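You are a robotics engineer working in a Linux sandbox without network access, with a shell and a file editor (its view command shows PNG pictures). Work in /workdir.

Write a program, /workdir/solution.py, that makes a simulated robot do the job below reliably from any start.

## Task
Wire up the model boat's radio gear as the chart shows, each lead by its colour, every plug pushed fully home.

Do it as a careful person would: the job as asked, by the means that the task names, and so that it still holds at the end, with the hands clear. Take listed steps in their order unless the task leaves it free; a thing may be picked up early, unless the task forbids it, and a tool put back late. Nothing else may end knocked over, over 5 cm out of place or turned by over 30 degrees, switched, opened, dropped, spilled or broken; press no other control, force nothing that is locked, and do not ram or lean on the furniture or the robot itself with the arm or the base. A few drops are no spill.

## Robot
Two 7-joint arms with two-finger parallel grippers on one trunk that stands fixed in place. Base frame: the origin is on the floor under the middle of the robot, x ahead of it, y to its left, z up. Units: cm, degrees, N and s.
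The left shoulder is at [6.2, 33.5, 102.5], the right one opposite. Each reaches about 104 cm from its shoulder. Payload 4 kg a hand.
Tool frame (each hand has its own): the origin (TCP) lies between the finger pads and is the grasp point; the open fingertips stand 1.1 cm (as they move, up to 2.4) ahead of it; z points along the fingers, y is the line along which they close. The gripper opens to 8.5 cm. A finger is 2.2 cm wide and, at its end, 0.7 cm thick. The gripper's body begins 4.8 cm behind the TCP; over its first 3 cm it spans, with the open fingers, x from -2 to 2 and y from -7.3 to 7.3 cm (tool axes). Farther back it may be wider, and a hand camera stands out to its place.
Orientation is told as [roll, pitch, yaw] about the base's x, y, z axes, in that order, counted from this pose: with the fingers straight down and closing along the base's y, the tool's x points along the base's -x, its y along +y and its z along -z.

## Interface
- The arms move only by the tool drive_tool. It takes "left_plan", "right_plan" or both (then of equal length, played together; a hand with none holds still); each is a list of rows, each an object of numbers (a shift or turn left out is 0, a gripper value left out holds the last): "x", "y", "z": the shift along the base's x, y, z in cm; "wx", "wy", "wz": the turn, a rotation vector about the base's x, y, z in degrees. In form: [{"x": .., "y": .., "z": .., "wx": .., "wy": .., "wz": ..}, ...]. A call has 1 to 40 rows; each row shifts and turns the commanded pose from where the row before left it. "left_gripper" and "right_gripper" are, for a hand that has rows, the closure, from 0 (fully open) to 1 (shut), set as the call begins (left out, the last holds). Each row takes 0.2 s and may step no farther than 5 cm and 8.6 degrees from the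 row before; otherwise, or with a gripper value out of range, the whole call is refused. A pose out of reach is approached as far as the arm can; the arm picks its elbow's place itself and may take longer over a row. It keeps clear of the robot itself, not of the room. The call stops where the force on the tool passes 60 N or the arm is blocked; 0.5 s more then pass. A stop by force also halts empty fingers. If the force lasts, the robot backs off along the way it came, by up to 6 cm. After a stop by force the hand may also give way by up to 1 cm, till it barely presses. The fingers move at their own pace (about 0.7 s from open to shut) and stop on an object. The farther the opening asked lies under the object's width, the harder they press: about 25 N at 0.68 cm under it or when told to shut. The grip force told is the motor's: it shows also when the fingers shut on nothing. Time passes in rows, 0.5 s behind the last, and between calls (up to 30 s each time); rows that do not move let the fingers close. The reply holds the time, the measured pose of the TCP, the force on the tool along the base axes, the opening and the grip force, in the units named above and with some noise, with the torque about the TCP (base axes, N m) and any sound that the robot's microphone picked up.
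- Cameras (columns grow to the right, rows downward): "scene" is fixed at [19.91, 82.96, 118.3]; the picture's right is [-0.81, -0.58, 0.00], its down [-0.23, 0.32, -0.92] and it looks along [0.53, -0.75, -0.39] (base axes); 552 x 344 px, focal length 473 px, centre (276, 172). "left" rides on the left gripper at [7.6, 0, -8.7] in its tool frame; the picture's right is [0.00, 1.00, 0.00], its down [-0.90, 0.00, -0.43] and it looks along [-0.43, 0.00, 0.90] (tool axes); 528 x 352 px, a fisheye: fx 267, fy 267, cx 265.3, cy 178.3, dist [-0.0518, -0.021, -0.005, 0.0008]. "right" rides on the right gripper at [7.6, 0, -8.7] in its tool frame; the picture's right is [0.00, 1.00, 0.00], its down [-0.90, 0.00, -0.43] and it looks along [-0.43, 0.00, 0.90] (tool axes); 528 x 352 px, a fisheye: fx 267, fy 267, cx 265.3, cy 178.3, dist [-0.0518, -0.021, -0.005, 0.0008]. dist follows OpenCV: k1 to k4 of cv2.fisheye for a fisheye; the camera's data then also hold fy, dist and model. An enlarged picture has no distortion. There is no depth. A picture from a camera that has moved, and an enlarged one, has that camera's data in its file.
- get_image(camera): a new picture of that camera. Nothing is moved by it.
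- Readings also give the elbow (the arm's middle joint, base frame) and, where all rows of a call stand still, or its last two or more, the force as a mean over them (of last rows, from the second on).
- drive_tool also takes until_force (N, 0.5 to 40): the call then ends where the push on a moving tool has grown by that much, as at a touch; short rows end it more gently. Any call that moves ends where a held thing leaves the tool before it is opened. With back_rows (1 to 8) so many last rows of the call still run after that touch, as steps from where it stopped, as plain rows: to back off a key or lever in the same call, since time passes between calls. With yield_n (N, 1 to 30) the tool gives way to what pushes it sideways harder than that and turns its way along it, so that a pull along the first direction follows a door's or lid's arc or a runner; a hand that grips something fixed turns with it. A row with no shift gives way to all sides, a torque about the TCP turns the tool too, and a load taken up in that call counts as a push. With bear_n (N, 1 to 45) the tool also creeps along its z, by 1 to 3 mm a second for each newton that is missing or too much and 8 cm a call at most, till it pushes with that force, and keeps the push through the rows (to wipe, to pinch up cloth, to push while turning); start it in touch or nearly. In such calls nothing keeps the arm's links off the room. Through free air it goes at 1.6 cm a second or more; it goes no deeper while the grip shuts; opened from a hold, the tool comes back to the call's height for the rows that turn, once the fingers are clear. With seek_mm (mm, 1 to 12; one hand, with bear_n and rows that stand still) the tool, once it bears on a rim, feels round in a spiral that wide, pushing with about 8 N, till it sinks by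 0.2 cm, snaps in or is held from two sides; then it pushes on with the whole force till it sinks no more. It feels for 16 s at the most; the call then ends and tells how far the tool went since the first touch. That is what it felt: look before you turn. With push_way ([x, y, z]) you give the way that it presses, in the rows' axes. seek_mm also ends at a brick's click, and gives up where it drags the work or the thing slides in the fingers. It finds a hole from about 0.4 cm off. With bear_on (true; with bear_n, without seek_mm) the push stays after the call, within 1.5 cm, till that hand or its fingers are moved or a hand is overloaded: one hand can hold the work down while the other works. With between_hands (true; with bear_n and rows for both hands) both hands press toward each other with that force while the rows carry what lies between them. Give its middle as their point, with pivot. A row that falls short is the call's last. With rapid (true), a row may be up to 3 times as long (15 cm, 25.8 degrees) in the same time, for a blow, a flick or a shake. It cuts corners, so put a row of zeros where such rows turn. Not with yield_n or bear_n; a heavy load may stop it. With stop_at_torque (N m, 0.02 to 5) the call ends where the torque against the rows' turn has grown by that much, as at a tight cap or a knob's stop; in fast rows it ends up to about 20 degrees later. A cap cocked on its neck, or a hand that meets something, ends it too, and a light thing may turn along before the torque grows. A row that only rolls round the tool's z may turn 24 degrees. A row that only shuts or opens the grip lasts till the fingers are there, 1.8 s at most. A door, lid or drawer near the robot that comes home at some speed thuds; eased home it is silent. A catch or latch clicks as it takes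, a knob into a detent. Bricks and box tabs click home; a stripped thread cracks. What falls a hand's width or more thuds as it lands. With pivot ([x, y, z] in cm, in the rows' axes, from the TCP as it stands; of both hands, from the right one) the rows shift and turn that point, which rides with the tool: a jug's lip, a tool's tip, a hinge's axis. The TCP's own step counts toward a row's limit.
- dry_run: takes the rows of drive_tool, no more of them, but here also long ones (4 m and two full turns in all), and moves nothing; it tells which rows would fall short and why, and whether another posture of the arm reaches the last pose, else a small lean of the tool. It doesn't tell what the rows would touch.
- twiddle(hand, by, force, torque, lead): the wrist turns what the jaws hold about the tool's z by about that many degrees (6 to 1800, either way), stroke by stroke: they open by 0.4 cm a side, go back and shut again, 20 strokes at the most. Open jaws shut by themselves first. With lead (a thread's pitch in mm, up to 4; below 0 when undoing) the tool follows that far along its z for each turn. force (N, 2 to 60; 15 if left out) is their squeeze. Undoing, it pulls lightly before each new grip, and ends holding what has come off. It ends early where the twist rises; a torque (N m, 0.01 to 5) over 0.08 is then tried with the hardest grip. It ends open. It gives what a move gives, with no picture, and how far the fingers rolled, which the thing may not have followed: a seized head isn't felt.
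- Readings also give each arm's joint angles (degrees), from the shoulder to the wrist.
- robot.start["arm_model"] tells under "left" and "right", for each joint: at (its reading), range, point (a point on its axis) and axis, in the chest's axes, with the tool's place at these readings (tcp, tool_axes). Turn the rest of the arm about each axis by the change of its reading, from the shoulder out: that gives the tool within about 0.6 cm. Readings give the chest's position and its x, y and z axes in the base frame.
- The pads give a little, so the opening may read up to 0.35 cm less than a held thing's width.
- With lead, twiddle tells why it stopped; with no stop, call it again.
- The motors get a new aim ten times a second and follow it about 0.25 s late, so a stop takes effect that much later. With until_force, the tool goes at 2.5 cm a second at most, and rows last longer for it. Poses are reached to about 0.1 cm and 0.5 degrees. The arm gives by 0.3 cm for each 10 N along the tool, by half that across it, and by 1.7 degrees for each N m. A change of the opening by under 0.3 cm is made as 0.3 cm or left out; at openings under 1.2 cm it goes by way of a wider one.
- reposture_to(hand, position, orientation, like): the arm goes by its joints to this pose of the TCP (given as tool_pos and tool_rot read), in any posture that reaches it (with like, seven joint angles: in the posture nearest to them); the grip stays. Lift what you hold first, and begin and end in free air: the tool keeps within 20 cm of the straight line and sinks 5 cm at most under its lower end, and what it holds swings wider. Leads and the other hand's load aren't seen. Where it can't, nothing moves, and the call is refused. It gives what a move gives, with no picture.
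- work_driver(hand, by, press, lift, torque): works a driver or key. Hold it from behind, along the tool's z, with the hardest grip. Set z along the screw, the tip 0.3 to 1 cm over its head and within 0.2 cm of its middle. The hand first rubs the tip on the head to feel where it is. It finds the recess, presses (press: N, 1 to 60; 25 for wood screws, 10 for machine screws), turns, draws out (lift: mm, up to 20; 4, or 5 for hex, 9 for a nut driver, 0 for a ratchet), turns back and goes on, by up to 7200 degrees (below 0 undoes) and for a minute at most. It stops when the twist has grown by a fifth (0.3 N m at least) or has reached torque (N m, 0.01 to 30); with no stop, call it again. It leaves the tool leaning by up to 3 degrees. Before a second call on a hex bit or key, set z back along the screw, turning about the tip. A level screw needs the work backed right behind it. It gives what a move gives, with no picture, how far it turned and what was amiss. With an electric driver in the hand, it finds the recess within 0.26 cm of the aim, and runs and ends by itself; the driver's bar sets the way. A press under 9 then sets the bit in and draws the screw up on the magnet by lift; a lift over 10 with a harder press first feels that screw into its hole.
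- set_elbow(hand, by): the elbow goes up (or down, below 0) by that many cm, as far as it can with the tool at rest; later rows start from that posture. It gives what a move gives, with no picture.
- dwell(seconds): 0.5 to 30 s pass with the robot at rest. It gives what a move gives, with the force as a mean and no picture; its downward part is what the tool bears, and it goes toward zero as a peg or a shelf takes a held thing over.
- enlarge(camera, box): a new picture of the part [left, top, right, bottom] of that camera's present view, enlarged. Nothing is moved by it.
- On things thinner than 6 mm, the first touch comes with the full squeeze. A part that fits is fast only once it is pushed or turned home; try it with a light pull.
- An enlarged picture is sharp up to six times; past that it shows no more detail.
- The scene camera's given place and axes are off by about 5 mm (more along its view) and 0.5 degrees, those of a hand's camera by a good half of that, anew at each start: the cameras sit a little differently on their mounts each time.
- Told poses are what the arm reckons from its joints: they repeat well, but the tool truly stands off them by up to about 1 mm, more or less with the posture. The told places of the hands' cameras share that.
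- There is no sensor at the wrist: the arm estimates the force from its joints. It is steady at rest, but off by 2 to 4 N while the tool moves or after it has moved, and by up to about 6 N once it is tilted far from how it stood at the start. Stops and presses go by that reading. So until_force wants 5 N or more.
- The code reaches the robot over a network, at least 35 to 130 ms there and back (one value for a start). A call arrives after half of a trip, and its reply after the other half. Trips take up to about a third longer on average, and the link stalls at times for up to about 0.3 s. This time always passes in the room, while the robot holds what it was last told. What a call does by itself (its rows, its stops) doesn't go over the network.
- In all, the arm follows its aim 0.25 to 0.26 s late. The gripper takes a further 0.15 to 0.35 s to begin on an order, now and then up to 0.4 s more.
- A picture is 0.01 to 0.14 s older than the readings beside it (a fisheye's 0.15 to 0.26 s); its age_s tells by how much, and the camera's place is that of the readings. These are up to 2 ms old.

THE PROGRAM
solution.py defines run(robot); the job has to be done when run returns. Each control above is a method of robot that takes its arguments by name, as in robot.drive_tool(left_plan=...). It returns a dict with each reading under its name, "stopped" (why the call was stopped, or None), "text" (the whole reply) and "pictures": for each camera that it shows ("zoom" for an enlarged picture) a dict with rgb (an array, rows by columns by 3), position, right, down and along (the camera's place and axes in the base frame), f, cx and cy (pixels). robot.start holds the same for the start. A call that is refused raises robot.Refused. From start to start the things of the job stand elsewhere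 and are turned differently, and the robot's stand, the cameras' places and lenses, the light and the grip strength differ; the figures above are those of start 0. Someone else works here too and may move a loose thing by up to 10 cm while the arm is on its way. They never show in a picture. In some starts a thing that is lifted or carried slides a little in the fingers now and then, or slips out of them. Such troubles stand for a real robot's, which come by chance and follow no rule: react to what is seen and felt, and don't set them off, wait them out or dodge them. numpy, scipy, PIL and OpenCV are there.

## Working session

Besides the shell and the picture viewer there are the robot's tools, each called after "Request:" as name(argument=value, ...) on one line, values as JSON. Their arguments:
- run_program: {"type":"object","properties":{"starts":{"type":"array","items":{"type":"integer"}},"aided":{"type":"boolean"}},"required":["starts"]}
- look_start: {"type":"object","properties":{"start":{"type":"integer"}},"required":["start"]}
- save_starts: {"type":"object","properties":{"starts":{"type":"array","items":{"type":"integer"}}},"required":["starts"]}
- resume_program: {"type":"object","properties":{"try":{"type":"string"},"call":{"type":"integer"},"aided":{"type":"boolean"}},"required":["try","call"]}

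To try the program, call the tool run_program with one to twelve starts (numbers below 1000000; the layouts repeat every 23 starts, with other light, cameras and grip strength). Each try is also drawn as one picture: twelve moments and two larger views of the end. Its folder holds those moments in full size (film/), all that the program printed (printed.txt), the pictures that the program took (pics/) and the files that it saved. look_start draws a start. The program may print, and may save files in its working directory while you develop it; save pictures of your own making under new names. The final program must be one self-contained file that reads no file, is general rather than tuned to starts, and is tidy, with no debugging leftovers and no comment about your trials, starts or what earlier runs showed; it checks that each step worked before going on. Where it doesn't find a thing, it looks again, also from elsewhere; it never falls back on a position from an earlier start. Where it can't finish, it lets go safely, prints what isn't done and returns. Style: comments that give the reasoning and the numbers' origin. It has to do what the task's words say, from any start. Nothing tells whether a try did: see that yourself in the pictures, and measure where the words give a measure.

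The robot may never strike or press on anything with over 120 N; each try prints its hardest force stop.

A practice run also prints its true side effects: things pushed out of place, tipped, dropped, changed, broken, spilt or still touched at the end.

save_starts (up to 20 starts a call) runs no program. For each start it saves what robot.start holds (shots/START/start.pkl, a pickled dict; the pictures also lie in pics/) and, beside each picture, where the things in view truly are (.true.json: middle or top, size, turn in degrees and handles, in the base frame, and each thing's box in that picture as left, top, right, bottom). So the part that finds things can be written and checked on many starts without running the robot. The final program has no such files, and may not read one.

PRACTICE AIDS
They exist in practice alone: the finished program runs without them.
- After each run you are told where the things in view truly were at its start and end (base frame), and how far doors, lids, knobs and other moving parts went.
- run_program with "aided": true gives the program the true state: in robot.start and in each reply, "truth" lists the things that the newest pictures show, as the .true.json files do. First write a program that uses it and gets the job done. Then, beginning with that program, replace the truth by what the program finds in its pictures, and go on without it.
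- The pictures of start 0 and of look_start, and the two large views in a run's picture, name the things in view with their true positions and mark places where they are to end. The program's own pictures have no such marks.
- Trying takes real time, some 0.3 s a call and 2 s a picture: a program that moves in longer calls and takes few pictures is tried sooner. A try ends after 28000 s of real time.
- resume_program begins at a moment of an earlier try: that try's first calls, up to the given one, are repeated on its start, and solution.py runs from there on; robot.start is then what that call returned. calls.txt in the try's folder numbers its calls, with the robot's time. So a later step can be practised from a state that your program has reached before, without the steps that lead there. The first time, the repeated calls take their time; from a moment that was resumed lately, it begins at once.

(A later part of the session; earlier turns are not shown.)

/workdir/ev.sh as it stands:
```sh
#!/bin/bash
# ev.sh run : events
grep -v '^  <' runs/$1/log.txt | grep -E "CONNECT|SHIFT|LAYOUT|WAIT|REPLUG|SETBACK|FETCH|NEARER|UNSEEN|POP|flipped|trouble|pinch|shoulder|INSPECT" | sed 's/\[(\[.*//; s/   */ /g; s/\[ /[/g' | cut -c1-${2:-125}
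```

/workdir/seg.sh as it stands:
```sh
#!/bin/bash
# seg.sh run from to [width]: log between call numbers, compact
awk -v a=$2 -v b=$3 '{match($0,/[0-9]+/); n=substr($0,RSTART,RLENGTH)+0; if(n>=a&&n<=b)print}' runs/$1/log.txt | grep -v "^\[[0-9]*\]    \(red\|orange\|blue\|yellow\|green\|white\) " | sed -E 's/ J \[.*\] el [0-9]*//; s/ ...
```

Request:
run_program(starts=[74,75,76,77,78,79,80,81,82,83,84,85])

```text
start 74: the program ran to its end; ended at 1107 s after 649 calls; force stops 0; side effects: none; picture: runs/032_start74/film.png
truly, at the start (base frame, cm): red lead middle [82.4, 23.7, 74.2]; red plug middle [73.1, 22.6, 74.6], turned -66.0 degrees; red plug middle [75.3, 17.5, 74.6], turned -66.0 degrees; orange lead middle [84.4, 29.1, 74.4]; orange plug middle [76.4, 34.0, 74.6], turned -104.0 degrees; orange plug middle [75.1, 28.6, 74.6], turned -104.0 degrees; blue lead middle [84.1, 7.6, 74.2]; blue plug middle [74.7, 6.7, 74.6], turned -67.0 degrees; blue plug middle [76.9, 1.6, 74.6], turned -67.0 degrees; yellow lead middle [90.3, -21.7, 74.2]; yellow plug middle [86.5, -17.2, 74.6], turned -98.0 degrees; yellow plug middle [85.8, -22.7, 74.6], turned -98.0 degrees; green lead middle [82.7, -42.8, 74.2]; green plug middle [76.0, -36.0, 74.6], turned -118.0 degrees; green plug middle [73.3, -40.9, 74.6], turned -118.0 degrees; white lead middle [85.7, -10.4, 74.2]
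truly, at the end (base frame, cm): red lead middle [65.9, 28.1, 83.2]; red plug middle [60.8, 30.2, 79.5], turned -67.0 degrees; red plug middle [60.8, 22.8, 79.1], turned -26.0 degrees; orange lead middle [62.8, 11.2, 81.8]; orange plug middle [60.8, 12.2, 79.1], turned -154.0 degrees; orange plug middle [60.8, 18.4, 79.1], turned -99.0 degrees; blue lead middle [65.2, -0.2, 81.3]; blue plug middle [60.8, 7.8, 79.1], turned -112.0 degrees; blue plug middle [60.8, -4.0, 79.5], turned -175.0 degrees; yellow lead middle [62.5, -2.2, 82.2]; yellow plug middle [60.8, 3.4, 78.9], turned -68.0 degrees; yellow plug middle [60.8, -11.4, 78.7], turned -90.0 degrees; green lead middle [56.9, -22.2, 81.3]; green plug middle [60.8, -27.6, 79.3], turned 87.0 degrees; green plug middle [60.8, -15.8, 78.7], turned -71.0 degrees; white lead middle [63.8, -27.2, 84.7]
True 12 1102

start 75: the program ran to its end; ended at 1215 s after 693 calls; force stops 0; side effects: none; picture: runs/032_start75/film.png
truly, at the start (base frame, cm): red lead middle [82.6, 17.3, 74.4]; red plug middle [73.3, 16.1, 74.6], turned -66.0 degrees; red plug middle [75.6, 11.0, 74.6], turned -65.0 degrees; orange lead middle [80.4, 24.5, 74.2]; orange plug middle [73.6, 30.9, 74.6], turned -116.0 degrees; orange plug middle [71.2, 25.9, 74.6], turned -116.0 degrees; blue lead middle [86.5, -1.8, 74.2]; blue plug middle [77.9, -0.6, 74.6], turned -81.0 degrees; blue plug middle [78.8, -6.1, 74.6], turned -81.0 degrees; yellow lead middle [91.4, -15.0, 77.5]; yellow plug middle [83.5, -15.8, 74.6], turned -72.0 degrees; yellow plug middle [85.2, -21.1, 74.6], turned -72.0 degrees; green lead middle [84.9, -31.2, 74.2]; green plug middle [75.8, -28.1, 74.6], turned -92.0 degrees; green plug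 middle [75.7, -33.7, 74.6], turned -92.0 degrees; white lead middle [80.5, -18.7, 74.2]
truly, at the end (base frame, cm): red lead middle [66.1, 22.5, 83.7]; red plug middle [60.8, 25.2, 79.5], turned -74.0 degrees; red plug middle [60.8, 17.8, 79.1], turned -34.0 degrees; orange lead middle [64.2, 7.5, 83.5]; orange plug middle [60.8, 7.2, 79.1], turned -152.0 degrees; orange plug middle [60.8, 13.4, 79.1], turned -102.0 degrees; blue lead middle [61.4, -0.2, 80.6]; blue plug middle [60.8, -9.0, 79.5], turned -66.0 degrees; blue plug middle [60.8, 2.8, 79.1], turned -69.0 degrees; yellow lead middle [63.6, -7.6, 80.5]; yellow plug middle [60.8, -16.4, 78.7], turned -112.0 degrees; yellow plug middle [60.8, -1.6, 78.9], turned 19.0 degrees; green lead middle [64.6, -25.0, 80.6]; green plug middle [60.8, -20.8, 78.7], turned -95.0 degrees; green plug middle [60.8, -32.6, 79.3], turned -25.0 degrees; white lead middle [64.9, -33.5, 81.1]
True 12 1196

start 76: the program ran to its end; ended at 1410 s after 786 calls; force stops 0; side effects: none; picture: runs/032_start76/film.png
truly, at the start (base frame, cm): red lead middle [86.1, 31.3, 74.2]; red plug middle [77.7, 31.0, 74.6], turned -56.0 degrees; red plug middle [80.8, 26.5, 74.6], turned -56.0 degrees; orange lead middle [82.6, 44.2, 74.2]; orange plug middle [73.3, 43.1, 74.6], turned -66.0 degrees; orange plug middle [75.5, 38.0, 74.6], turned -66.0 degrees; blue lead middle [85.4, 17.7, 74.2]; blue plug middle [77.9, 19.4, 74.6], turned -102.0 degrees; blue plug middle [76.8, 14.0, 74.6], turned -102.0 degrees; yellow lead middle [80.3, -15.0, 74.2]; yellow plug middle [73.7, -8.1, 74.6], turned -119.0 degrees; yellow plug middle [71.0, -13.0, 74.6], turned -119.0 degrees; green lead middle [79.9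, -29.6, 74.2]; green plug middle [74.3, -21.8, 74.6], turned -128.0 degrees; green plug middle [71.0, -26.2, 74.6], turned -128.0 degrees; white lead middle [87.0, 3.9, 74.2]
truly, at the end (base frame, cm): red lead middle [62.1, 43.3, 82.7]; red plug middle [60.8, 37.8, 79.1], turned -103.0 degrees; red plug middle [60.8, 45.2, 79.5], turned -55.0 degrees; orange lead middle [65.2, 28.3, 83.3]; orange plug middle [60.8, 27.2, 79.1], turned -88.0 degrees; orange plug middle [60.8, 33.4, 79.1], turned 27.0 degrees; blue lead middle [64.6, 19.8, 82.1]; blue plug middle [60.8, 22.8, 79.1], turned -77.0 degrees; blue plug middle [60.8, 11.0, 79.5], turned -60.0 degrees; yellow lead middle [64.3, 12.2, 81.5]; yellow plug middle [60.8, 3.6, 78.7], turned -72.0 degrees; yellow plug middle [60.8, 18.4, 78.9], turned -37.0 degrees; green lead middle [66.0, -7.1, 82.4]; green plug middle [60.8, -0.8, 78.7], turned -131.0 degrees; green plug middle [60.8, -12.6, 79.3], turned -84.0 degrees; white lead middle [58.7, -15.1, 80.0]
setback: the white plug does not go into RECEIVER LIGHT
True 12 1321

start 77: the program ran to its end; ended at 1382 s after 764 calls; force stops 0; side effects: none; picture: runs/032_start77/film.png
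truly, at the start (base frame, cm): red lead middle [84.4, 28.0, 74.3]; red plug middle [76.7, 28.2, 74.6], turned -86.0 degrees; red plug middle [77.1, 22.8, 74.6], turned -85.0 degrees; orange lead middle [84.9, 30.8, 74.3]; orange plug middle [79.0, 38.0, 74.6], turned -123.0 degrees; orange plug middle [75.9, 33.3, 74.7], turned -123.0 degrees; blue lead middle [85.2, 13.8, 74.2]; blue plug middle [78.6, 17.5, 74.6], turned -119.0 degrees; blue plug middle [75.9, 12.6, 74.6], turned -119.0 degrees; yellow lead middle [91.4, -4.8, 78.2]; yellow plug middle [84.8, 0.1, 74.6], turned -101.0 degrees; yellow plug middle [83.8, -5.3, 74.6], turned -101.0 degrees; green lead middle [84.1, -20.3, 74.2]; green plug middle [74.6, -20.6, 74.6], turned -72.0 degrees; green plug middle [76.3, -25.9, 74.6], turned -72.0 degrees; white lead middle [84.4, -5.4, 74.2]
truly, at the end (base frame, cm): red lead middle [62.4, 39.9, 81.4]; red plug middle [60.8, 32.8, 79.1], turned -104.0 degrees; red plug middle [60.8, 40.2, 79.5], turned -57.0 degrees; orange lead middle [65.1, 26.9, 82.5]; orange plug middle [60.8, 22.2, 79.1], turned 133.0 degrees; orange plug middle [60.9, 28.4, 79.1], turned -74.0 degrees; blue lead middle [62.5, 13.5, 83.7]; blue plug middle [60.8, 17.8, 79.1], turned -110.0 degrees; blue plug middle [60.8, 6.0, 79.5], turned -115.0 degrees; yellow lead middle [63.8, 7.7, 80.6]; yellow plug middle [60.8, 13.4, 78.9], turned 176.0 degrees; yellow plug middle [60.8, -1.4, 78.7], turned -44.0 degrees; green lead middle [64.0, -9.9, 80.5]; green plug middle [60.8, -17.6, 79.3], turned -73.0 degrees; green plug middle [60.8, -5.8, 78.7], turned -15.0 degrees; white lead middle [65.0, -17.9, 83.0]
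True 12 1333

start 78: the program ran to its end; ended at 1652 s after 896 calls; force stops 0; side effects: none; picture: runs/032_start78/film.png
truly, at the start (base frame, cm): red lead middle [83.9, 14.0, 74.2]; red plug middle [74.9, 16.6, 74.6], turned -89.0 degrees; red plug middle [75.0, 11.0, 74.6], turned -89.0 degrees; orange lead middle [82.6, 27.9, 74.2]; orange plug middle [74.3, 32.1, 74.6], turned -99.0 degrees; orange plug middle [73.4, 26.7, 74.6], turned -100.0 degrees; blue lead middle [81.1, 0.7, 74.2]; blue plug middle [73.2, 5.8, 74.6], turned -106.0 degrees; blue plug middle [71.7, 0.4, 74.6], turned -106.0 degrees; yellow lead middle [81.4, -24.1, 74.2]; yellow plug middle [73.1, -19.5, 74.6], turned -102.0 degrees; yellow plug middle [71.9, -24.9, 74.6], turned -102.0 degrees; green lead middle [85.9, -41.4, 74.2]; green plug middle [79.1, -34.6, 74.6], turned -118.0 degrees; green plug middle [76.5, -39.5, 74.6], turned -118.0 degrees; white lead middle [83.0, -15.2, 74.2]
truly, at the end (base frame, cm): red lead middle [62.6, 30.4, 81.5]; red plug middle [60.8, 22.8, 79.1], turned -78.0 degrees; red plug middle [60.8, 30.2, 79.5], turned -20.0 degrees; orange lead middle [63.5, 11.8, 83.2]; orange plug middle [60.8, 12.2, 79.1], turned -143.0 degrees; orange plug middle [60.8, 18.4, 79.1], turned -99.0 degrees; blue lead middle [66.0, 2.3, 82.3]; blue plug middle [60.8, 7.8, 79.1], turned -100.0 degrees; blue plug middle [60.8, -4.0, 79.5], turned -61.0 degrees; yellow lead middle [57.0, -2.1, 81.4]; yellow plug middle [60.8, 3.4, 78.9], turned 169.0 degrees; yellow plug middle [60.8, -11.4, 78.7], turned -75.0 degrees; green lead middle [57.7, -19.7, 80.5]; green plug middle [60.8, -15.8, 78.7], turned 139.0 degrees; green plug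 middle [60.8, -27.6, 79.3], turned -111.0 degrees; white lead middle [65.2, -27.9, 81.9]
setback: something is in the fingers' way
setback: something is in the fingers' way
True 12 1486

start 79: the program ran to its end; ended at 1524 s after 820 calls; force stops 0; side effects: none; picture: runs/032_start79/film.png
truly, at the start (base frame, cm): red lead middle [84.8, 30.8, 74.2]; red plug middle [75.5, 31.5, 74.6], turned -77.0 degrees; red plug middle [76.8, 26.1, 74.6], turned -77.0 degrees; orange lead middle [81.5, 41.3, 74.2]; orange plug middle [72.2, 41.4, 74.6], turned -74.0 degrees; orange plug middle [73.7, 36.1, 74.6], turned -74.0 degrees; blue lead middle [81.0, 16.3, 74.2]; blue plug middle [71.6, 15.8, 74.6], turned -70.0 degrees; blue plug middle [73.6, 10.6, 74.6], turned -70.0 degrees; yellow lead middle [89.3, -13.5, 74.2]; yellow plug middle [83.0, -11.2, 74.6], turned -98.0 degrees; yellow plug middle [82.3, -16.7, 74.6], turned -98.0 degrees; green lead middle [80.5, -29.3, 74.2]; green plug middle [73.8, -22.4, 74.6], turned -118.0 degrees; green plug middle [71.1, -27.3, 74.6], turned -119.0 degrees; white lead middle [87.0, 0.2, 74.2]
truly, at the end (base frame, cm): red lead middle [66.3, 36.8, 83.1]; red plug middle [60.8, 40.2, 79.5], turned -96.0 degrees; red plug middle [60.8, 32.8, 79.1], turned -61.0 degrees; orange lead middle [65.2, 24.8, 80.7]; orange plug middle [60.8, 28.4, 79.1], turned -61.0 degrees; orange plug middle [60.8, 22.2, 79.1], turned 37.0 degrees; blue lead middle [66.0, 12.9, 83.6]; blue plug middle [60.8, 17.8, 79.1], turned -86.0 degrees; blue plug middle [60.8, 6.0, 79.5], turned -59.0 degrees; yellow lead middle [58.0, 9.2, 81.4]; yellow plug middle [60.8, 13.4, 78.9], turned 37.0 degrees; yellow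 plug middle [60.8, -1.4, 78.7], turned -82.0 degrees; green lead middle [64.1, -11.4, 81.0]; green plug middle [60.8, -17.6, 79.3], turned -83.0 degrees; green plug middle [60.8, -5.8, 78.7], turned 50.0 degrees; white lead middle [63.7, -19.9, 82.2]
True 12 1479

start 80: the program ran to its end; ended at 1461 s after 856 calls; force stops 0; side effects: none; picture: runs/032_start80/film.png
truly, at the start (base frame, cm): red lead middle [87.8, 6.4, 75.7]; red plug middle [80.9, 12.6, 74.6], turned -108.0 degrees; red plug middle [79.2, 7.3, 74.6], turned -108.0 degrees; orange lead middle [76.7, 35.9, 74.2]; orange plug middle [70.8, 28.7, 74.6], turned -57.0 degrees; blue lead middle [81.7, 12.6, 74.2]; blue plug middle [72.8, 15.7, 74.6], turned -93.0 degrees; blue plug middle [72.6, 10.2, 74.6], turned -93.0 degrees; yellow lead middle [85.7, -31.1, 74.2]; yellow plug middle [76.7, -27.5, 74.6], turned -96.0 degrees; yellow plug middle [76.6, -33.1, 74.6], turned -94.0 degrees; green lead middle [83.6, -42.5, 74.2]; green plug middle [75.5, -37.5, 74.6], turned -105.0 degrees; green plug middle [74.1, -42.9, 74.6], turned -105.0 degrees; white lead middle [84.9, -17.2, 74.2]; white plug middle [77.1, -15.7, 74.6], turned -103.0 degrees
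truly, at the end (base frame, cm): red lead middle [60.0, 25.5, 80.8]; red plug middle [60.8, 17.8, 79.1], turned -89.0 degrees; orange lead middle [62.5, 6.3, 81.0]; orange plug middle [60.8, 7.2, 79.1], turned -171.0 degrees; orange plug middle [60.8, 13.4, 79.1], turned -107.0 degrees; blue lead middle [59.7, -5.9, 79.9]; blue plug middle [60.8, -9.0, 79.5], turned -165.0 degrees; blue plug middle [60.8, 2.8, 79.1], turned -118.0 degrees; yellow lead middle [61.7, -6.2, 80.9]; yellow plug middle [60.8, -16.4, 78.7], turned -89.0 degrees; yellow plug middle [60.8, -1.5, 79.1], turned 25.0 degrees; green lead middle [65.0, -27.6, 82.0]; green plug middle [60.8, -32.6, 79.3], turned -119.0 degrees; green plug middle [60.8, -20.8, 78.7], turned -100.0 degrees; white lead middle [64.1, -32.7, 84.1]; white plug middle [60.8, -41.2, 78.9], turned -112.0 degrees
setback: the right hand did not get there (out of reach)
True 12 1337

start 81: the program ran to its end; ended at 1337 s after 748 calls; force stops 0; side effects: none; picture: runs/032_start81/film.png
truly, at the start (base frame, cm): red lead middle [86.8, 20.9, 74.2]; red plug middle [79.4, 22.6, 74.6], turned -94.0 degrees; red plug middle [79.1, 17.1, 74.6], turned -94.0 degrees; orange lead middle [80.8, 34.2, 74.2]; orange plug middle [73.8, 40.5, 74.6], turned -115.0 degrees; orange plug middle [71.5, 35.4, 74.6], turned -115.0 degrees; blue lead middle [82.1, 1.1, 74.2]; blue plug middle [76.2, 8.3, 74.6], turned -124.0 degrees; blue plug middle [73.1, 3.7, 74.6], turned -124.0 degrees; yellow lead middle [85.3, -16.8, 74.2]; yellow plug middle [76.8, -12.5, 74.6], turned -100.0 degrees; yellow plug middle [75.8, -17.9, 74.6], turned -100.0 degrees; green lead middle [82.8, -34.4, 74.2]; green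 plug middle [73.6, -31.5, 74.6], turned -91.0 degrees; green plug middle [73.6, -37.1, 74.6], turned -91.0 degrees; white lead middle [82.6, -8.2, 74.2]
truly, at the end (base frame, cm): red lead middle [62.3, 34.6, 82.5]; red plug middle [60.8, 27.8, 79.1], turned -68.0 degrees; red plug middle [60.8, 35.2, 79.5], turned -74.0 degrees; orange lead middle [63.5, 16.8, 82.0]; orange plug middle [60.8, 17.2, 79.1], turned -143.0 degrees; orange plug middle [60.8, 23.4, 79.1], turned -82.0 degrees; blue lead middle [66.0, 7.6, 82.5]; blue plug middle [60.8, 12.8, 79.1], turned -93.0 degrees; blue plug middle [60.8, 1.0, 79.5], turned -57.0 degrees; yellow lead middle [65.9, 1.0, 82.5]; yellow plug middle [60.8, 8.4, 78.9], turned -112.0 degrees; yellow plug middle [60.8, -6.4, 78.7], turned -85.0 degrees; green lead middle [64.3, -14.2, 83.1]; green plug middle [60.8, -22.6, 79.3], turned -101.0 degrees; green plug middle [60.8, -10.8, 78.7], turned -12.0 degrees; white lead middle [65.0, -22.9, 83.1]
True 12 1290

start 82: the program ran to its end; ended at 1342 s after 754 calls; force stops 0; side effects: none; picture: runs/032_start82/film.png
truly, at the start (base frame, cm): red lead middle [81.9, 22.7, 74.2]; red plug middle [72.6, 21.9, 74.6], turned -68.0 degrees; red plug middle [74.7, 16.7, 74.6], turned -68.0 degrees; orange lead middle [87.4, 31.0, 74.2]; orange plug middle [81.9, 38.5, 74.6], turned -126.0 degrees; orange plug middle [78.6, 34.0, 74.6], turned -126.0 degrees; blue lead middle [81.0, 6.5, 74.2]; blue plug middle [72.5, 10.4, 74.6], turned -98.0 degrees; blue plug middle [71.8, 4.9, 74.6], turned -98.0 degrees; yellow lead middle [83.8, -24.9, 74.2]; yellow plug middle [78.2, -17.1, 74.6], turned -128.0 degrees; yellow plug middle [74.8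, -21.5, 74.6], turned -128.0 degrees; green lead middle [77.9, -40.2, 74.2]; green plug middle [71.5, -33.1, 74.6], turned -121.0 degrees; green plug middle [68.6, -37.9, 74.6], turned -121.0 degrees; white lead middle [83.1, -14.2, 74.2]
truly, at the end (base frame, cm): red lead middle [64.2, 34.1, 81.7]; red plug middle [60.8, 27.8, 79.1], turned -72.0 degrees; red plug middle [60.8, 35.2, 79.5], turned -55.0 degrees; orange lead middle [63.5, 16.9, 81.7]; orange plug middle [60.8, 17.2, 79.1], turned -140.0 degrees; orange plug middle [60.8, 23.4, 79.1], turned -71.0 degrees; blue lead middle [66.0, 7.7, 82.7]; blue plug middle [60.8, 12.8, 79.1], turned -92.0 degrees; blue plug middle [60.8, 1.0, 79.5], turned -57.0 degrees; yellow lead middle [56.9, 2.8, 81.5]; yellow plug middle [60.8, 8.4, 78.9], turned 170.0 degrees; yellow plug middle [60.8, -6.4, 78.7], turned -85.0 degrees; green lead middle [57.1, -14.3, 81.6]; green plug middle [60.8, -10.8, 78.7], turned 156.0 degrees; green plug middle [60.8, -22.6, 79.3], turned -98.0 degrees; white lead middle [63.7, -24.8, 80.8]
True 12 1264

start 83: the program ran to its end; ended at 1124 s after 657 calls; force stops 0; side effects: none; picture: runs/032_start83/film.png
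truly, at the start (base frame, cm): red lead middle [84.5, 28.9, 74.2]; red plug middle [75.3, 26.9, 74.6], turned -60.0 degrees; red plug middle [78.1, 22.1, 74.6], turned -60.0 degrees; orange lead middle [87.6, 39.2, 74.2]; orange plug middle [79.2, 43.4, 74.6], turned -99.0 degrees; orange plug middle [78.4, 37.9, 74.6], turned -99.0 degrees; blue lead middle [81.3, 12.7, 74.2]; blue plug middle [72.2, 14.8, 74.6], turned -86.0 degrees; blue plug middle [72.6, 9.2, 74.6], turned -86.0 degrees; yellow lead middle [83.9, -17.8, 74.3]; yellow plug middle [77.1, -11.2, 74.6], turned -116.0 degrees; yellow plug middle [74.4, -16.2, 74.6], turned -115.0 degrees; green lead middle [84.1, -22.4, 74.3]; green plug middle [74.7, -20.8, 74.6], turned -86.0 degrees; green plug middle [75.4, -26.2, 74.6], turned -83.0 degrees; white lead middle [84.8, -3.8, 74.2]
truly, at the end (base frame, cm): red lead middle [64.1, 39.2, 81.7]; red plug middle [60.8, 32.8, 79.1], turned -105.0 degrees; red plug middle [60.8, 40.2, 79.5], turned -50.0 degrees; orange lead middle [63.9, 22.3, 81.9]; orange plug middle [60.8, 22.2, 79.1], turned -135.0 degrees; orange plug middle [60.8, 28.4, 79.1], turned -68.0 degrees; blue lead middle [65.7, 13.0, 83.9]; blue plug middle [60.8, 17.8, 79.1], turned -88.0 degrees; blue plug middle [60.8, 6.0, 79.5], turned -54.0 degrees; yellow lead middle [57.3, 9.5, 80.9]; yellow plug middle [60.8, 13.4, 78.9], turned 160.0 degrees; yellow plug middle [60.8, -1.4, 78.7], turned -73.0 degrees; green lead middle [66.1, -11.5, 82.0]; green plug middle [60.8, -5.8, 78.7], turned -67.0 degrees; green plug middle [60.8, -17.6, 79.3], turned -46.0 degrees; white lead middle [65.2, -18.1, 82.8]
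True 12 1065

start 84: the program ran to its end; ended at 1251 s after 701 calls; force stops 0; side effects: none; picture: runs/032_start84/film.png
truly, at the start (base frame, cm): red lead middle [82.0, 20.1, 74.2]; red plug middle [74.9, 26.2, 74.6], turned -113.0 degrees; red plug middle [72.7, 21.1, 74.6], turned -114.0 degrees; orange lead middle [80.6, 34.8, 74.2]; orange plug middle [71.4, 36.4, 74.6], turned -82.0 degrees; orange plug middle [72.1, 30.9, 74.6], turned -82.0 degrees; blue lead middle [84.6, 6.9, 74.2]; blue plug middle [77.6, 13.2, 74.6], turned -115.0 degrees; blue plug middle [75.3, 8.2, 74.6], turned -115.0 degrees; yellow lead middle [85.8, -18.6, 74.2]; yellow plug middle [77.2, -16.3, 74.6], turned -94.0 degrees; yellow plug middle [76.8, -21.8, 74.6], turned -94.0 degrees; green lead middle [84.5, -31.1, 74.2]; green plug middle [75.5, -28.0, 74.6], turned -92.0 degrees; green plug middle [75.3, -33.5, 74.6], turned -92.0 degrees; white lead middle [83.8, -3.6, 74.2]
truly, at the end (base frame, cm): red lead middle [65.3, 29.1, 84.0]; red plug middle [60.8, 35.2, 79.5], turned -179.0 degrees; red plug middle [60.8, 27.8, 79.1], turned -87.0 degrees; orange lead middle [63.8, 16.9, 82.0]; orange plug middle [60.9, 17.2, 79.1], turned -136.0 degrees; orange plug middle [60.9, 23.4, 79.1], turned -88.0 degrees; blue lead middle [65.5, 5.2, 81.4]; blue plug middle [60.8, 12.8, 79.1], turned -156.0 degrees; blue plug middle [60.8, 1.0, 79.5], turned -114.0 degrees; yellow lead middle [62.2, 3.8, 80.6]; yellow plug middle [60.8, -6.4, 78.7], turned -69.0 degrees; yellow plug middle [60.8, 8.4, 78.9], turned -13.0 degrees; green lead middle [64.0, -14.9, 80.3]; green plug middle [60.8, -22.6, 79.3], turned -83.0 degrees; green plug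 middle [60.8, -10.8, 78.7], turned -17.0 degrees; white lead middle [62.5, -21.4, 81.0]
True 12 1187

start 85: the program ran to its end; ended at 1505 s after 808 calls; force stops 0; side effects: none; picture: runs/032_start85/film.png
truly, at the start (base frame, cm): red lead middle [81.2, 22.3, 74.2]; red plug middle [72.0, 22.7, 74.6], turned -79.0 degrees; red plug middle [73.2, 17.3, 74.6], turned -72.0 degrees; orange lead middle [83.8, 31.6, 74.2]; orange plug middle [74.6, 32.9, 74.6], turned -81.0 degrees; orange plug middle [75.5, 27.5, 74.6], turned -81.0 degrees; blue lead middle [82.2, 13.3, 74.2]; blue plug middle [72.7, 13.0, 74.6], turned -73.0 degrees; blue plug middle [74.8, 7.8, 74.6], turned -68.0 degrees; yellow lead middle [88.0, -13.0, 74.3]; yellow plug middle [81.8, -5.6, 74.6], turned -92.0 degrees; yellow plug middle [81.6, -11.2, 74.6], turned -92.0 degrees; green lead middle [81.4, -24.8, 74.2]; green plug middle [71.9, -25.0, 74.6], turned -72.0 degrees; green plug middle [73.6, -30.3, 74.6], turned -72.0 degrees; white lead middle [82.1, -3.3, 74.2]
truly, at the end (base frame, cm): red lead middle [64.1, 34.3, 81.8]; red plug middle [60.8, 27.8, 79.1], turned -86.0 degrees; red plug middle [60.8, 35.2, 79.5], turned -56.0 degrees; orange lead middle [62.7, 24.3, 81.3]; orange plug middle [60.8, 17.2, 79.1], turned -80.0 degrees; orange plug middle [60.8, 23.4, 79.1], turned -41.0 degrees; blue lead middle [65.8, 7.6, 82.1]; blue plug middle [60.8, 12.8, 79.1], turned -103.0 degrees; blue plug middle [60.8, 1.0, 79.5], turned -55.0 degrees; yellow lead middle [65.0, -0.8, 82.0]; yellow plug middle [60.8, 8.4, 78.9], turned -93.0 degrees; yellow plug middle [60.8, -6.4, 78.7], turned -82.0 degrees; green lead middle [64.0, -14.8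, 80.4]; green plug middle [60.8, -22.6, 79.3], turned -88.0 degrees; green plug middle [60.8, -10.8, 78.7], turned -25.0 degrees; white lead middle [65.0, -23.0, 82.9]
True 12 1451
```

```bash
cd /workdir && ./ev.sh 032_start80 100; grep -v '^  <' runs/032_start80/log.txt | grep -v "^\[[0-9]*\]    \(red\|orange\|blue\|yellow\|green\|white\) " | grep -v option | grep -A14 "CONNECT yellow CONTROLLER" | sed 's/   */ /g' | cut -c1-120; grep -h "seats\|looks" runs/032_start80/log.txt | cut -c1-270
```

```text
[54] CONNECT white RECEIVER LIGHT right [76.09 -21.19 74.68 346.55 0. ] 0 []
[101] CONNECT white MAST LIGHT IN right [73.58 -14.15 75.1 244.74 20.37] 18 []
[137] CONNECT green RECEIVER RUDDER right [74.34 -43.07 74.68 345.03 0. ] 0 []
[190] LAYOUT RECEIVER RUDDER [77.33 -10.55 74.68 -147.74 0. ]
[242] CONNECT green SERVO IN right [75.91 -13.02 74.68 244.42 0. ] 14 []
[279] CONNECT red FUSE IN left [80.97 12.53 74.68 341.71 0. ] -12 []
[325] CONNECT red BATTERY OUT left [74.44 0.54 74.68 113.14 0. ] 14 []
[367] SHIFT blue left [72.91 15.64 74.68 357.58 0. ] -15 to [77.43 18.63 74.68 357.58 0. ]
[387] CONNECT blue CONTROLLER MOTOR left [72.66 10.17 74.68 359.38 0. ] 0 []
[436] CONNECT blue MOTOR IN left [75.61 17.46 74.68 247.3 0. ] 14 []
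[474] CONNECT yellow RECEIVER SPEED right [77.05 -27.65 74.68 -6.59 0. ] 0 []
[522] CONNECT yellow CONTROLLER SIGNAL right [74.95 -31.77 74.68 108. 0. ] 14 []
[551] trouble: the right hand did not get there (out of reach)
[559] SETBACK the right hand did not get there (out of reach)
[566] CONNECT yellow CONTROLLER SIGNAL right [77.66 -28.62 75.14 99.58 23.1 ] 14 []
[609] SHIFT orange left [67.8 33.27 74.68 33.84 0. ] -15 to [77.49 34.73 74.68 33.84 0. ]
[630] CONNECT orange FUSE OUT left [72.32 29.37 74.68 16.97 0. ] 10 []
[666] CONNECT orange CONTROLLER POWER left [74.28 28.59 74.68 252.71 0. ] 14 []
[743] INSPECT proud {'CONTROLLER SIGNAL'} hidden set()
[748] INSPECT set()
[791] INSPECT proud {'CONTROLLER SIGNAL'} hidden set()
[796] INSPECT set()
[796] REPLUG CONTROLLER SIGNAL
[854] INSPECT proud set() hidden set()
[854] INSPECT set()
[522] CONNECT yellow CONTROLLER SIGNAL right [ 74.95 -31.77 74.68 108. 0. ] 14 []
[526] close 0.93 [-0.07 0.08 -0. -1.19 0. ]
[528] touch -0.12
[532] hold 0.63 [-0.38 -0. 2.16] 13.9 => [-0.52 -0. 2.21] 14.1 
[538] hold 0.68 [-0.52 -0. 2.21] 14.1 => [-0.5 0.03 2.21] 13.4 
[543] hold 0.57 [-0.5 0.03 2.21] 13.4 => [-0.47 0.01 2.2 ] 12.3 
[543] hole [-0.08 -0.04 0. ] low 0.02 [-0.48 0.01 2.21] F [ 0.5 -0.2 -1.9]
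[547] first [ 0.05 -0.03 -0.44] 
[548] push set() [ 0.02 -0.03 -1.4 ] 90.5
[551] trouble: the right hand did not get there (out of reach)
[559] SETBACK the right hand did not get there (out of reach)
[566] CONNECT yellow CONTROLLER SIGNAL right [ 77.66 -28.62 75.14 99.58 23.1 ] 14 []
[569] close 0.9 [-0.06 0.07 0. -1.33 0. ]
[571] touch -0.07
[575] hold 0.44 [-0.56 0. 1.73] 14.2 => [-0.38 0.03 1.66] 9.8 
[581] hold 0.58 [-0.38 0.03 1.66] 9.8 => [-0.36 0. 1.66] 9.2 
[586] hold 0.51 [-0.36 0. 1.66] 9.2 => [-0.39 0.02 1.68] 9.5 
[586] hole [-0.05 -0.03 0. ] low 0.22 [-0.58 0.02 1.89] F [ 3.3 1.1 -2.4]
[590] first [ 0.08 0.02 -0.51] 
[591] push {'snap'} [ 0.04 0.03 -1.4 ] 90.4
[609] SHIFT orange left [67.8 33.27 74.68 33.84 0. ] -15 to [77.49 34.73 74.68 33.84 0. ]
[612] close 0.99 [-0.02 -0.01 0. -1.08 0. ]
[614] touch 0.01
[618] hold 0.61 [-0.43 -0. 2. ] -15.3 => [-0.46 -0.07 1.99] -16.1 
[630] CONNECT orange FUSE OUT left [72.32 29.37 74.68 16.97 0. ] 10 []
[630] behind 1.3
[723]   seats left {'BATTERY OUT': (0.06, 0.47), 'FUSE IN': (0.09, 0.45), 'FUSE OUT': (0.12, 0.44), 'CONTROLLER POWER': (0.12, 0.55), 'CONTROLLER MOTOR': (0.12, 0.58)}
[742]   seats right {'MAST LIGHT IN': (-0.12, 0.58), 'SERVO IN': (-0.18, 0.47), 'RECEIVER LIGHT': (-0.12, 0.56), 'RECEIVER RUDDER': (-0.18, 0.61), 'RECEIVER SPEED': (-0.18, 0.54), 'MOTOR IN': (-0.18, 0.51), 'CONTROLLER SIGNAL': (0.06, 0.51)}
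[775]   seats right {'MAST LIGHT IN': (-0.12, 0.58), 'SERVO IN': (-0.18, 0.49), 'RECEIVER LIGHT': (-0.15, 0.58), 'RECEIVER RUDDER': (-0.21, 0.6), 'RECEIVER SPEED': (-0.18, 0.55), 'MOTOR IN': (-0.24, 0.54), 'CONTROLLER SIGNAL': (0.12, 0.5)}
[790]   seats left {'BATTERY OUT': (0.09, 0.49), 'FUSE IN': (0.09, 0.45), 'FUSE OUT': (0.09, 0.46), 'CONTROLLER POWER': (0.09, 0.55), 'CONTROLLER MOTOR': (0.12, 0.56)}
[838]   seats right {'MAST LIGHT IN': (-0.12, 0.55), 'SERVO IN': (-0.18, 0.48), 'RECEIVER LIGHT': (-0.12, 0.54), 'RECEIVER RUDDER': (-0.18, 0.61), 'RECEIVER SPEED': (-0.18, 0.56), 'MOTOR IN': (-0.18, 0.53), 'CONTROLLER SIGNAL': (-0.0, 0.56)}
[853]   seats left {'BATTERY OUT': (0.06, 0.49), 'FUSE IN': (0.12, 0.46), 'FUSE OUT': (0.12, 0.46), 'CONTROLLER POWER': (0.09, 0.54), 'CONTROLLER MOTOR': (0.12, 0.57)}
```

```bash
cd /workdir && ./seg.sh 032_start80 796 822 130; python3 pv.py 5 260 032_start80 538 543 581 586 742 806 809 812 815 838
```

```text
[796] shown {}
[796] INSPECT set()
[796] REPLUG CONTROLLER SIGNAL
 <797> l n=19 [49.87,52.13,103.89] [-0.2,10.0,-179.8] F [1.1,0.4,-0.8] g 8.5 0.1 
 <798> r n=20 [62.62,-14.67,99.19] [0.4,8.4,-160.1] F [-0.1,-0.4,-0.4] g 8.5 0.2 
 <799> r n=9 [67.06,-1.63,97.52] [0.3,8.2,-152.9] F [-1.4,0.8,-1.3] g 8.5 0.0 
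 <800> 1369.2 set_e r n=0 [67.06,-1.63,97.54] [0.3,8.3,-152.9] F [-1.4,0.7,-1.4] g 8.5 0.0 
 <801> r n=10 [63.62,-3.26,96.78] [-0.3,60.1,-152.9] F [2.1,0.5,-3.0] g 8.5 0.0 
 <802> r n=7 [56.28,-3.17,90.23] [0.6,74.8,-159.5] F [0.3,-0.5,-4.4] g 8.5 0.0 
 <803> r n=20 [56.77,-3.08,80.97] [-0.7,75.0,-160.7] F [-0.3,0.0,-3.1] g 2.56 0.0 
 <804> r n=7 [59.04,-2.23,80.28] [-0.8,75.0,-160.8] F [0.0,-0.2,-4.1] g 2.56 0.0 
 <805> r n=1 [59.04,-2.24,80.3] [-0.7,75.0,-160.7] F [0.0,-0.6,-3.8] g 1.3 27.2 
 <806> r n=6 [59.03,-2.2,82.67] [-0.8,74.9,-160.9] F [0.4,0.1,-5.9] g 1.3 26.9 ['heard: pop']
 <807> r n=5 [61.18,-3.04,87.38] [0.6,75.0,-159.5] F [-0.4,1.3,-6.1] g 1.3 26.5 
 <808> r n=5 [61.04,-2.19,92.07] [-0.6,73.6,-160.9] F [0.8,-0.4,-6.6] g 1.3 26.8 
[809] hold 0.71 [-0.37 0. 2.16] 15.0 => [-0.34 0.01 2.16] 14.3 
 <810> r n=6 [57.52,-2.72,85.94] [0.7,73.9,-159.7] F [2.9,0.7,-3.2] g 1.3 26.9 
 <811> r n=15 [59.92,-2.0,82.32] [0.6,74.6,-159.3] F [0.9,0.2,-5.3] g 1.3 26.9 
 <812> r n=10 [59.86,-1.94,81.41] [-0.7,74.2,-161.0] F [1.4,-0.3,-1.6] g 1.3 26.9 STOP 
 <813> r n=1 [59.86,-1.94,81.41] [-0.6,74.2,-161.0] F [1.4,-0.4,-1.7] g 1.3 27.0 
[814] hold 0.55 [-0.34 0.01 2.16] 14.3 => [-0.33 -0.01 2.17] 14.3 
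[814] hole [-0.08 -0.03 0. ] low -0.06 [-0.29 -0.01 2.12] F [1.4 -0.4 -1.7]
 <815> r n=2 [59.86,-1.93,81.89] [-0.7,74.2,-161.0] F [1.5,-0.7,-5.1] g 1.3 27.0 
 <816> r n=4 [59.08,-2.17,81.97] [-0.7,74.2,-161.0] F [2.9,0.9,-5.4] g 1.3 26.3 
 <817> r n=10 [59.05,-2.19,81.03] [1.5,74.6,-158.8] F [0.8,0.5,-2.0] g 1.3 26.4 STOP 
 <818> r n=1 [59.08,-2.22,81.09] [-0.2,74.4,-160.5] F [3.5,2.3,-3.5] g 1.3 26.7 
[818] first [0.06 0.02 -0.41] 
 <819> r n=6 [58.98,-2.25,80.06] [0.6,76.2,-159.7] F [1.2,1.2,16.6] g 1.3 26.8 ['heard: snap']
[819] push {'snap'} [-0.02 -0. -1.38] 90.5
 <820> r n=2 [59.02,-2.24,80.07] [0.7,75.2,-159.5] F [2.7,3.5,4.4] g 1.3 27.1 
 <821> r n=1 [59.02,-2.24,80.16] [0.8,75.3,-159.5] F [-0.4,0.7,-4.1] g 2.48 0.0 
 <822> r n=6 [55.32,-3.56,80.44] [0.8,74.0,-159.5] F [2.6,-0.3,-4.7] g 2.48 0.0 
```

View /workdir/v/a.png

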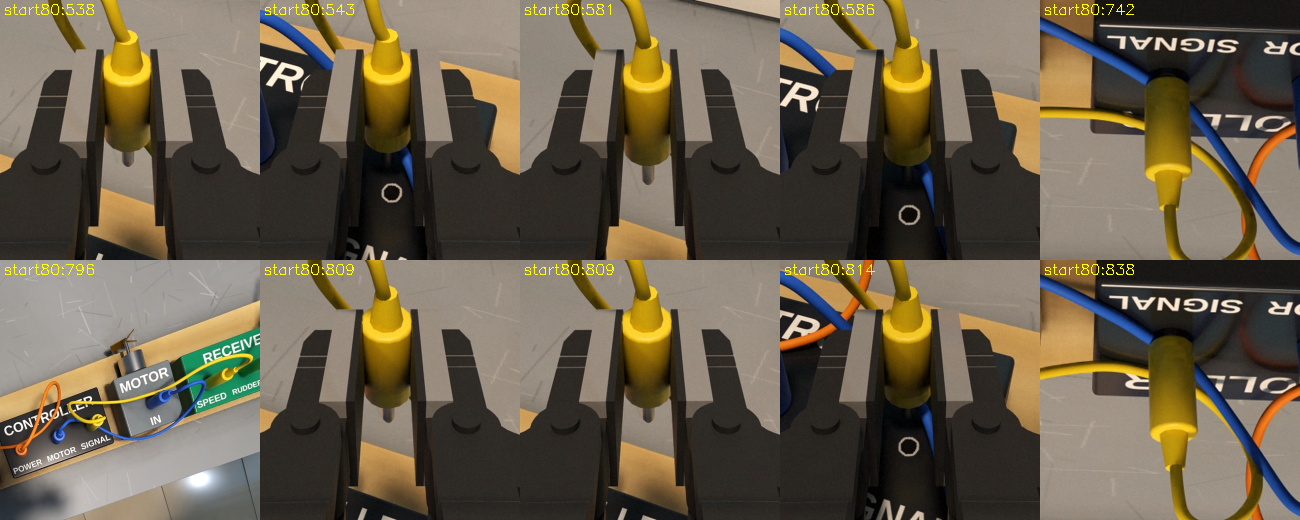

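```bash
cd /workdir && ./seg.sh 032_start80 547 553 150; grep "<55[01]>" runs/032_start80/log.txt | cut -c1-250; cat > v/seats.py <<'EOF'
import sys,re,glob,numpy as np
R=[]
for pre in sys.argv[1:]:
  for f in sorted(glob.glob(f'runs/{pre}_*/log.txt')):
    for l in open(f):
        m=re.match(r'\[(\d+)\]\s+seats (\w+) (\{.*\})',l)
        if m:
            d=eval(m.group(3)); u=np.median([0.0]+[a for a,b in d.values() if b>0.3])
            R+=[(round(a-u,2),b,s,f.split('/')[1],m.group(1)) for s,(a,b) in d.items() if b>0.3]
R.sort(reverse=True); print(len(R))
for r in R:
    if r[0]>0.075: print(*r)
print(np.percentile([r[0] for r in R],[0,1,5,50,95,99]))
for s in sorted({r[2] for r in R}): print(s,np.median([r[0] for r in R if r[2]==s]).round(3),end='; ')
EOF
python3 v/seats.py 028 030 031 032; python3 v/stall.py 032 | grep start
```

```text
 <547> r n=1 [59.01,-2.28,81.19] [-0.7,76.3,-160.8] F [1.3,-0.6,-1.3] g 1.3 27.0 
[547] first [0.05 -0.03 -0.44] 
 <548> r n=6 [58.94,-2.28,80.17] [-1.2,78.2,-161.4] F [1.5,-1.7,16.9] g 1.3 27.0 
[548] push set() [0.02 -0.03 -1.4 ] 90.5
 <549> r n=2 [58.99,-2.26,80.2] [-0.8,77.3,-160.9] F [3.6,-0.2,4.8] g 1.3 26.7 
 <550> r n=6 [58.83,-2.35,80.89] [-0.6,74.9,-160.5] F [11.8,6.1,-23.2] g 1.3 27.3 
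 <551> r n=4 [58.69,-2.37,86.09] [0.3,76.2,-160.1] F [1.0,0.0,-5.9] g 1.3 26.5 
[551] trouble: the right hand did not get there (out of reach)
 <552> r n=14 [62.14,-0.33,96.01] [0.1,12.1,-149.6] F [0.2,0.5,-1.6] g 1.3 26.4 
 <553> r n=20 [75.88,-27.55,86.32] [-0.3,-14.2,-36.6] F [1.6,1.6,-3.1] g 1.3 27.1 
  <550> 949.6 drive r n=6 [58.83, -2.35, 80.89] [-0.6, 74.9, -160.5] F [11.8, 6.1, -23.2] g 1.3 27.3 J [38, 65, -1, 125, -18, -86, -2] el 119  
  <551> 951.0 drive r n=4 [58.69, -2.37, 86.09] [0.3, 76.2, -160.1] F [1.0, 0.0, -5.9] g 1.3 26.5 J [38, 58, -2, 128, -19, -83, 0] el 124  
707
0.33 0.55 CONTROLLER SIGNAL 030_start73 870
0.32 0.52 CONTROLLER SIGNAL 028_start47 953
0.28 0.5 CONTROLLER SIGNAL 032_start80 775
0.27 0.63 CONTROLLER SIGNAL 028_start50 883
0.27 0.44 CONTROLLER SIGNAL 030_start70 690
0.24 0.59 CONTROLLER SIGNAL 030_start64 887
0.24 0.56 CONTROLLER SIGNAL 030_start64 818
0.24 0.54 CONTROLLER SIGNAL 030_start73 835
0.23 0.53 CONTROLLER SIGNAL 030_start73 939
0.21 0.62 CONTROLLER SIGNAL 030_start64 781
0.21 0.51 CONTROLLER SIGNAL 032_start80 742
0.21 0.46 CONTROLLER POWER 028_start57 727
0.21 0.45 CONTROLLER SIGNAL 030_start70 655
0.15 0.56 CONTROLLER SIGNAL 032_start80 838
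0.15 0.55 RECEIVER SPEED 028_start40 771
0.12 0.62 RECEIVER SPEED 032_start76 770
0.09 0.66 RECEIVER SPEED 030_start69 690
0.09 0.57 MOTOR IN 031_start50 898
0.09 0.55 MOTOR IN 030_start66 732
0.08 0.6 RECEIVER LIGHT 031_start73 768
0.08 0.55 MOTOR IN 030_start72 693
0.08 0.54 CONTROLLER POWER 030_start72 693
0.08 0.44 MOTOR IN 031_start67 741
0.08 0.38 FUSE IN 028_start47 953
[-0.1    -0.09   -0.04    0.      0.06    0.2394]
BATTERY OUT -0.02; CONTROLLER MOTOR 0.0; CONTROLLER POWER 0.0; CONTROLLER SIGNAL 0.02; FUSE IN 0.0; FUSE OUT 0.0; MAST LIGHT IN 0.0; MOTOR IN 0.01; RECEIVER LIGHT 0.02; RECEIVER RUDDER -0.02; RECEIVER SPEED 0.0; SERVO IN -0.01; 032_start75 650 CONTROLLER SIGNAL right over 2nd -1.03 -1.56*
032_start79 124 FUSE IN left  2nd -0.97
032_start80 543 CONTROLLER SIGNAL right over 2nd -1.40
032_start80 687 CONTROLLER POWER left  2nd -0.83
```

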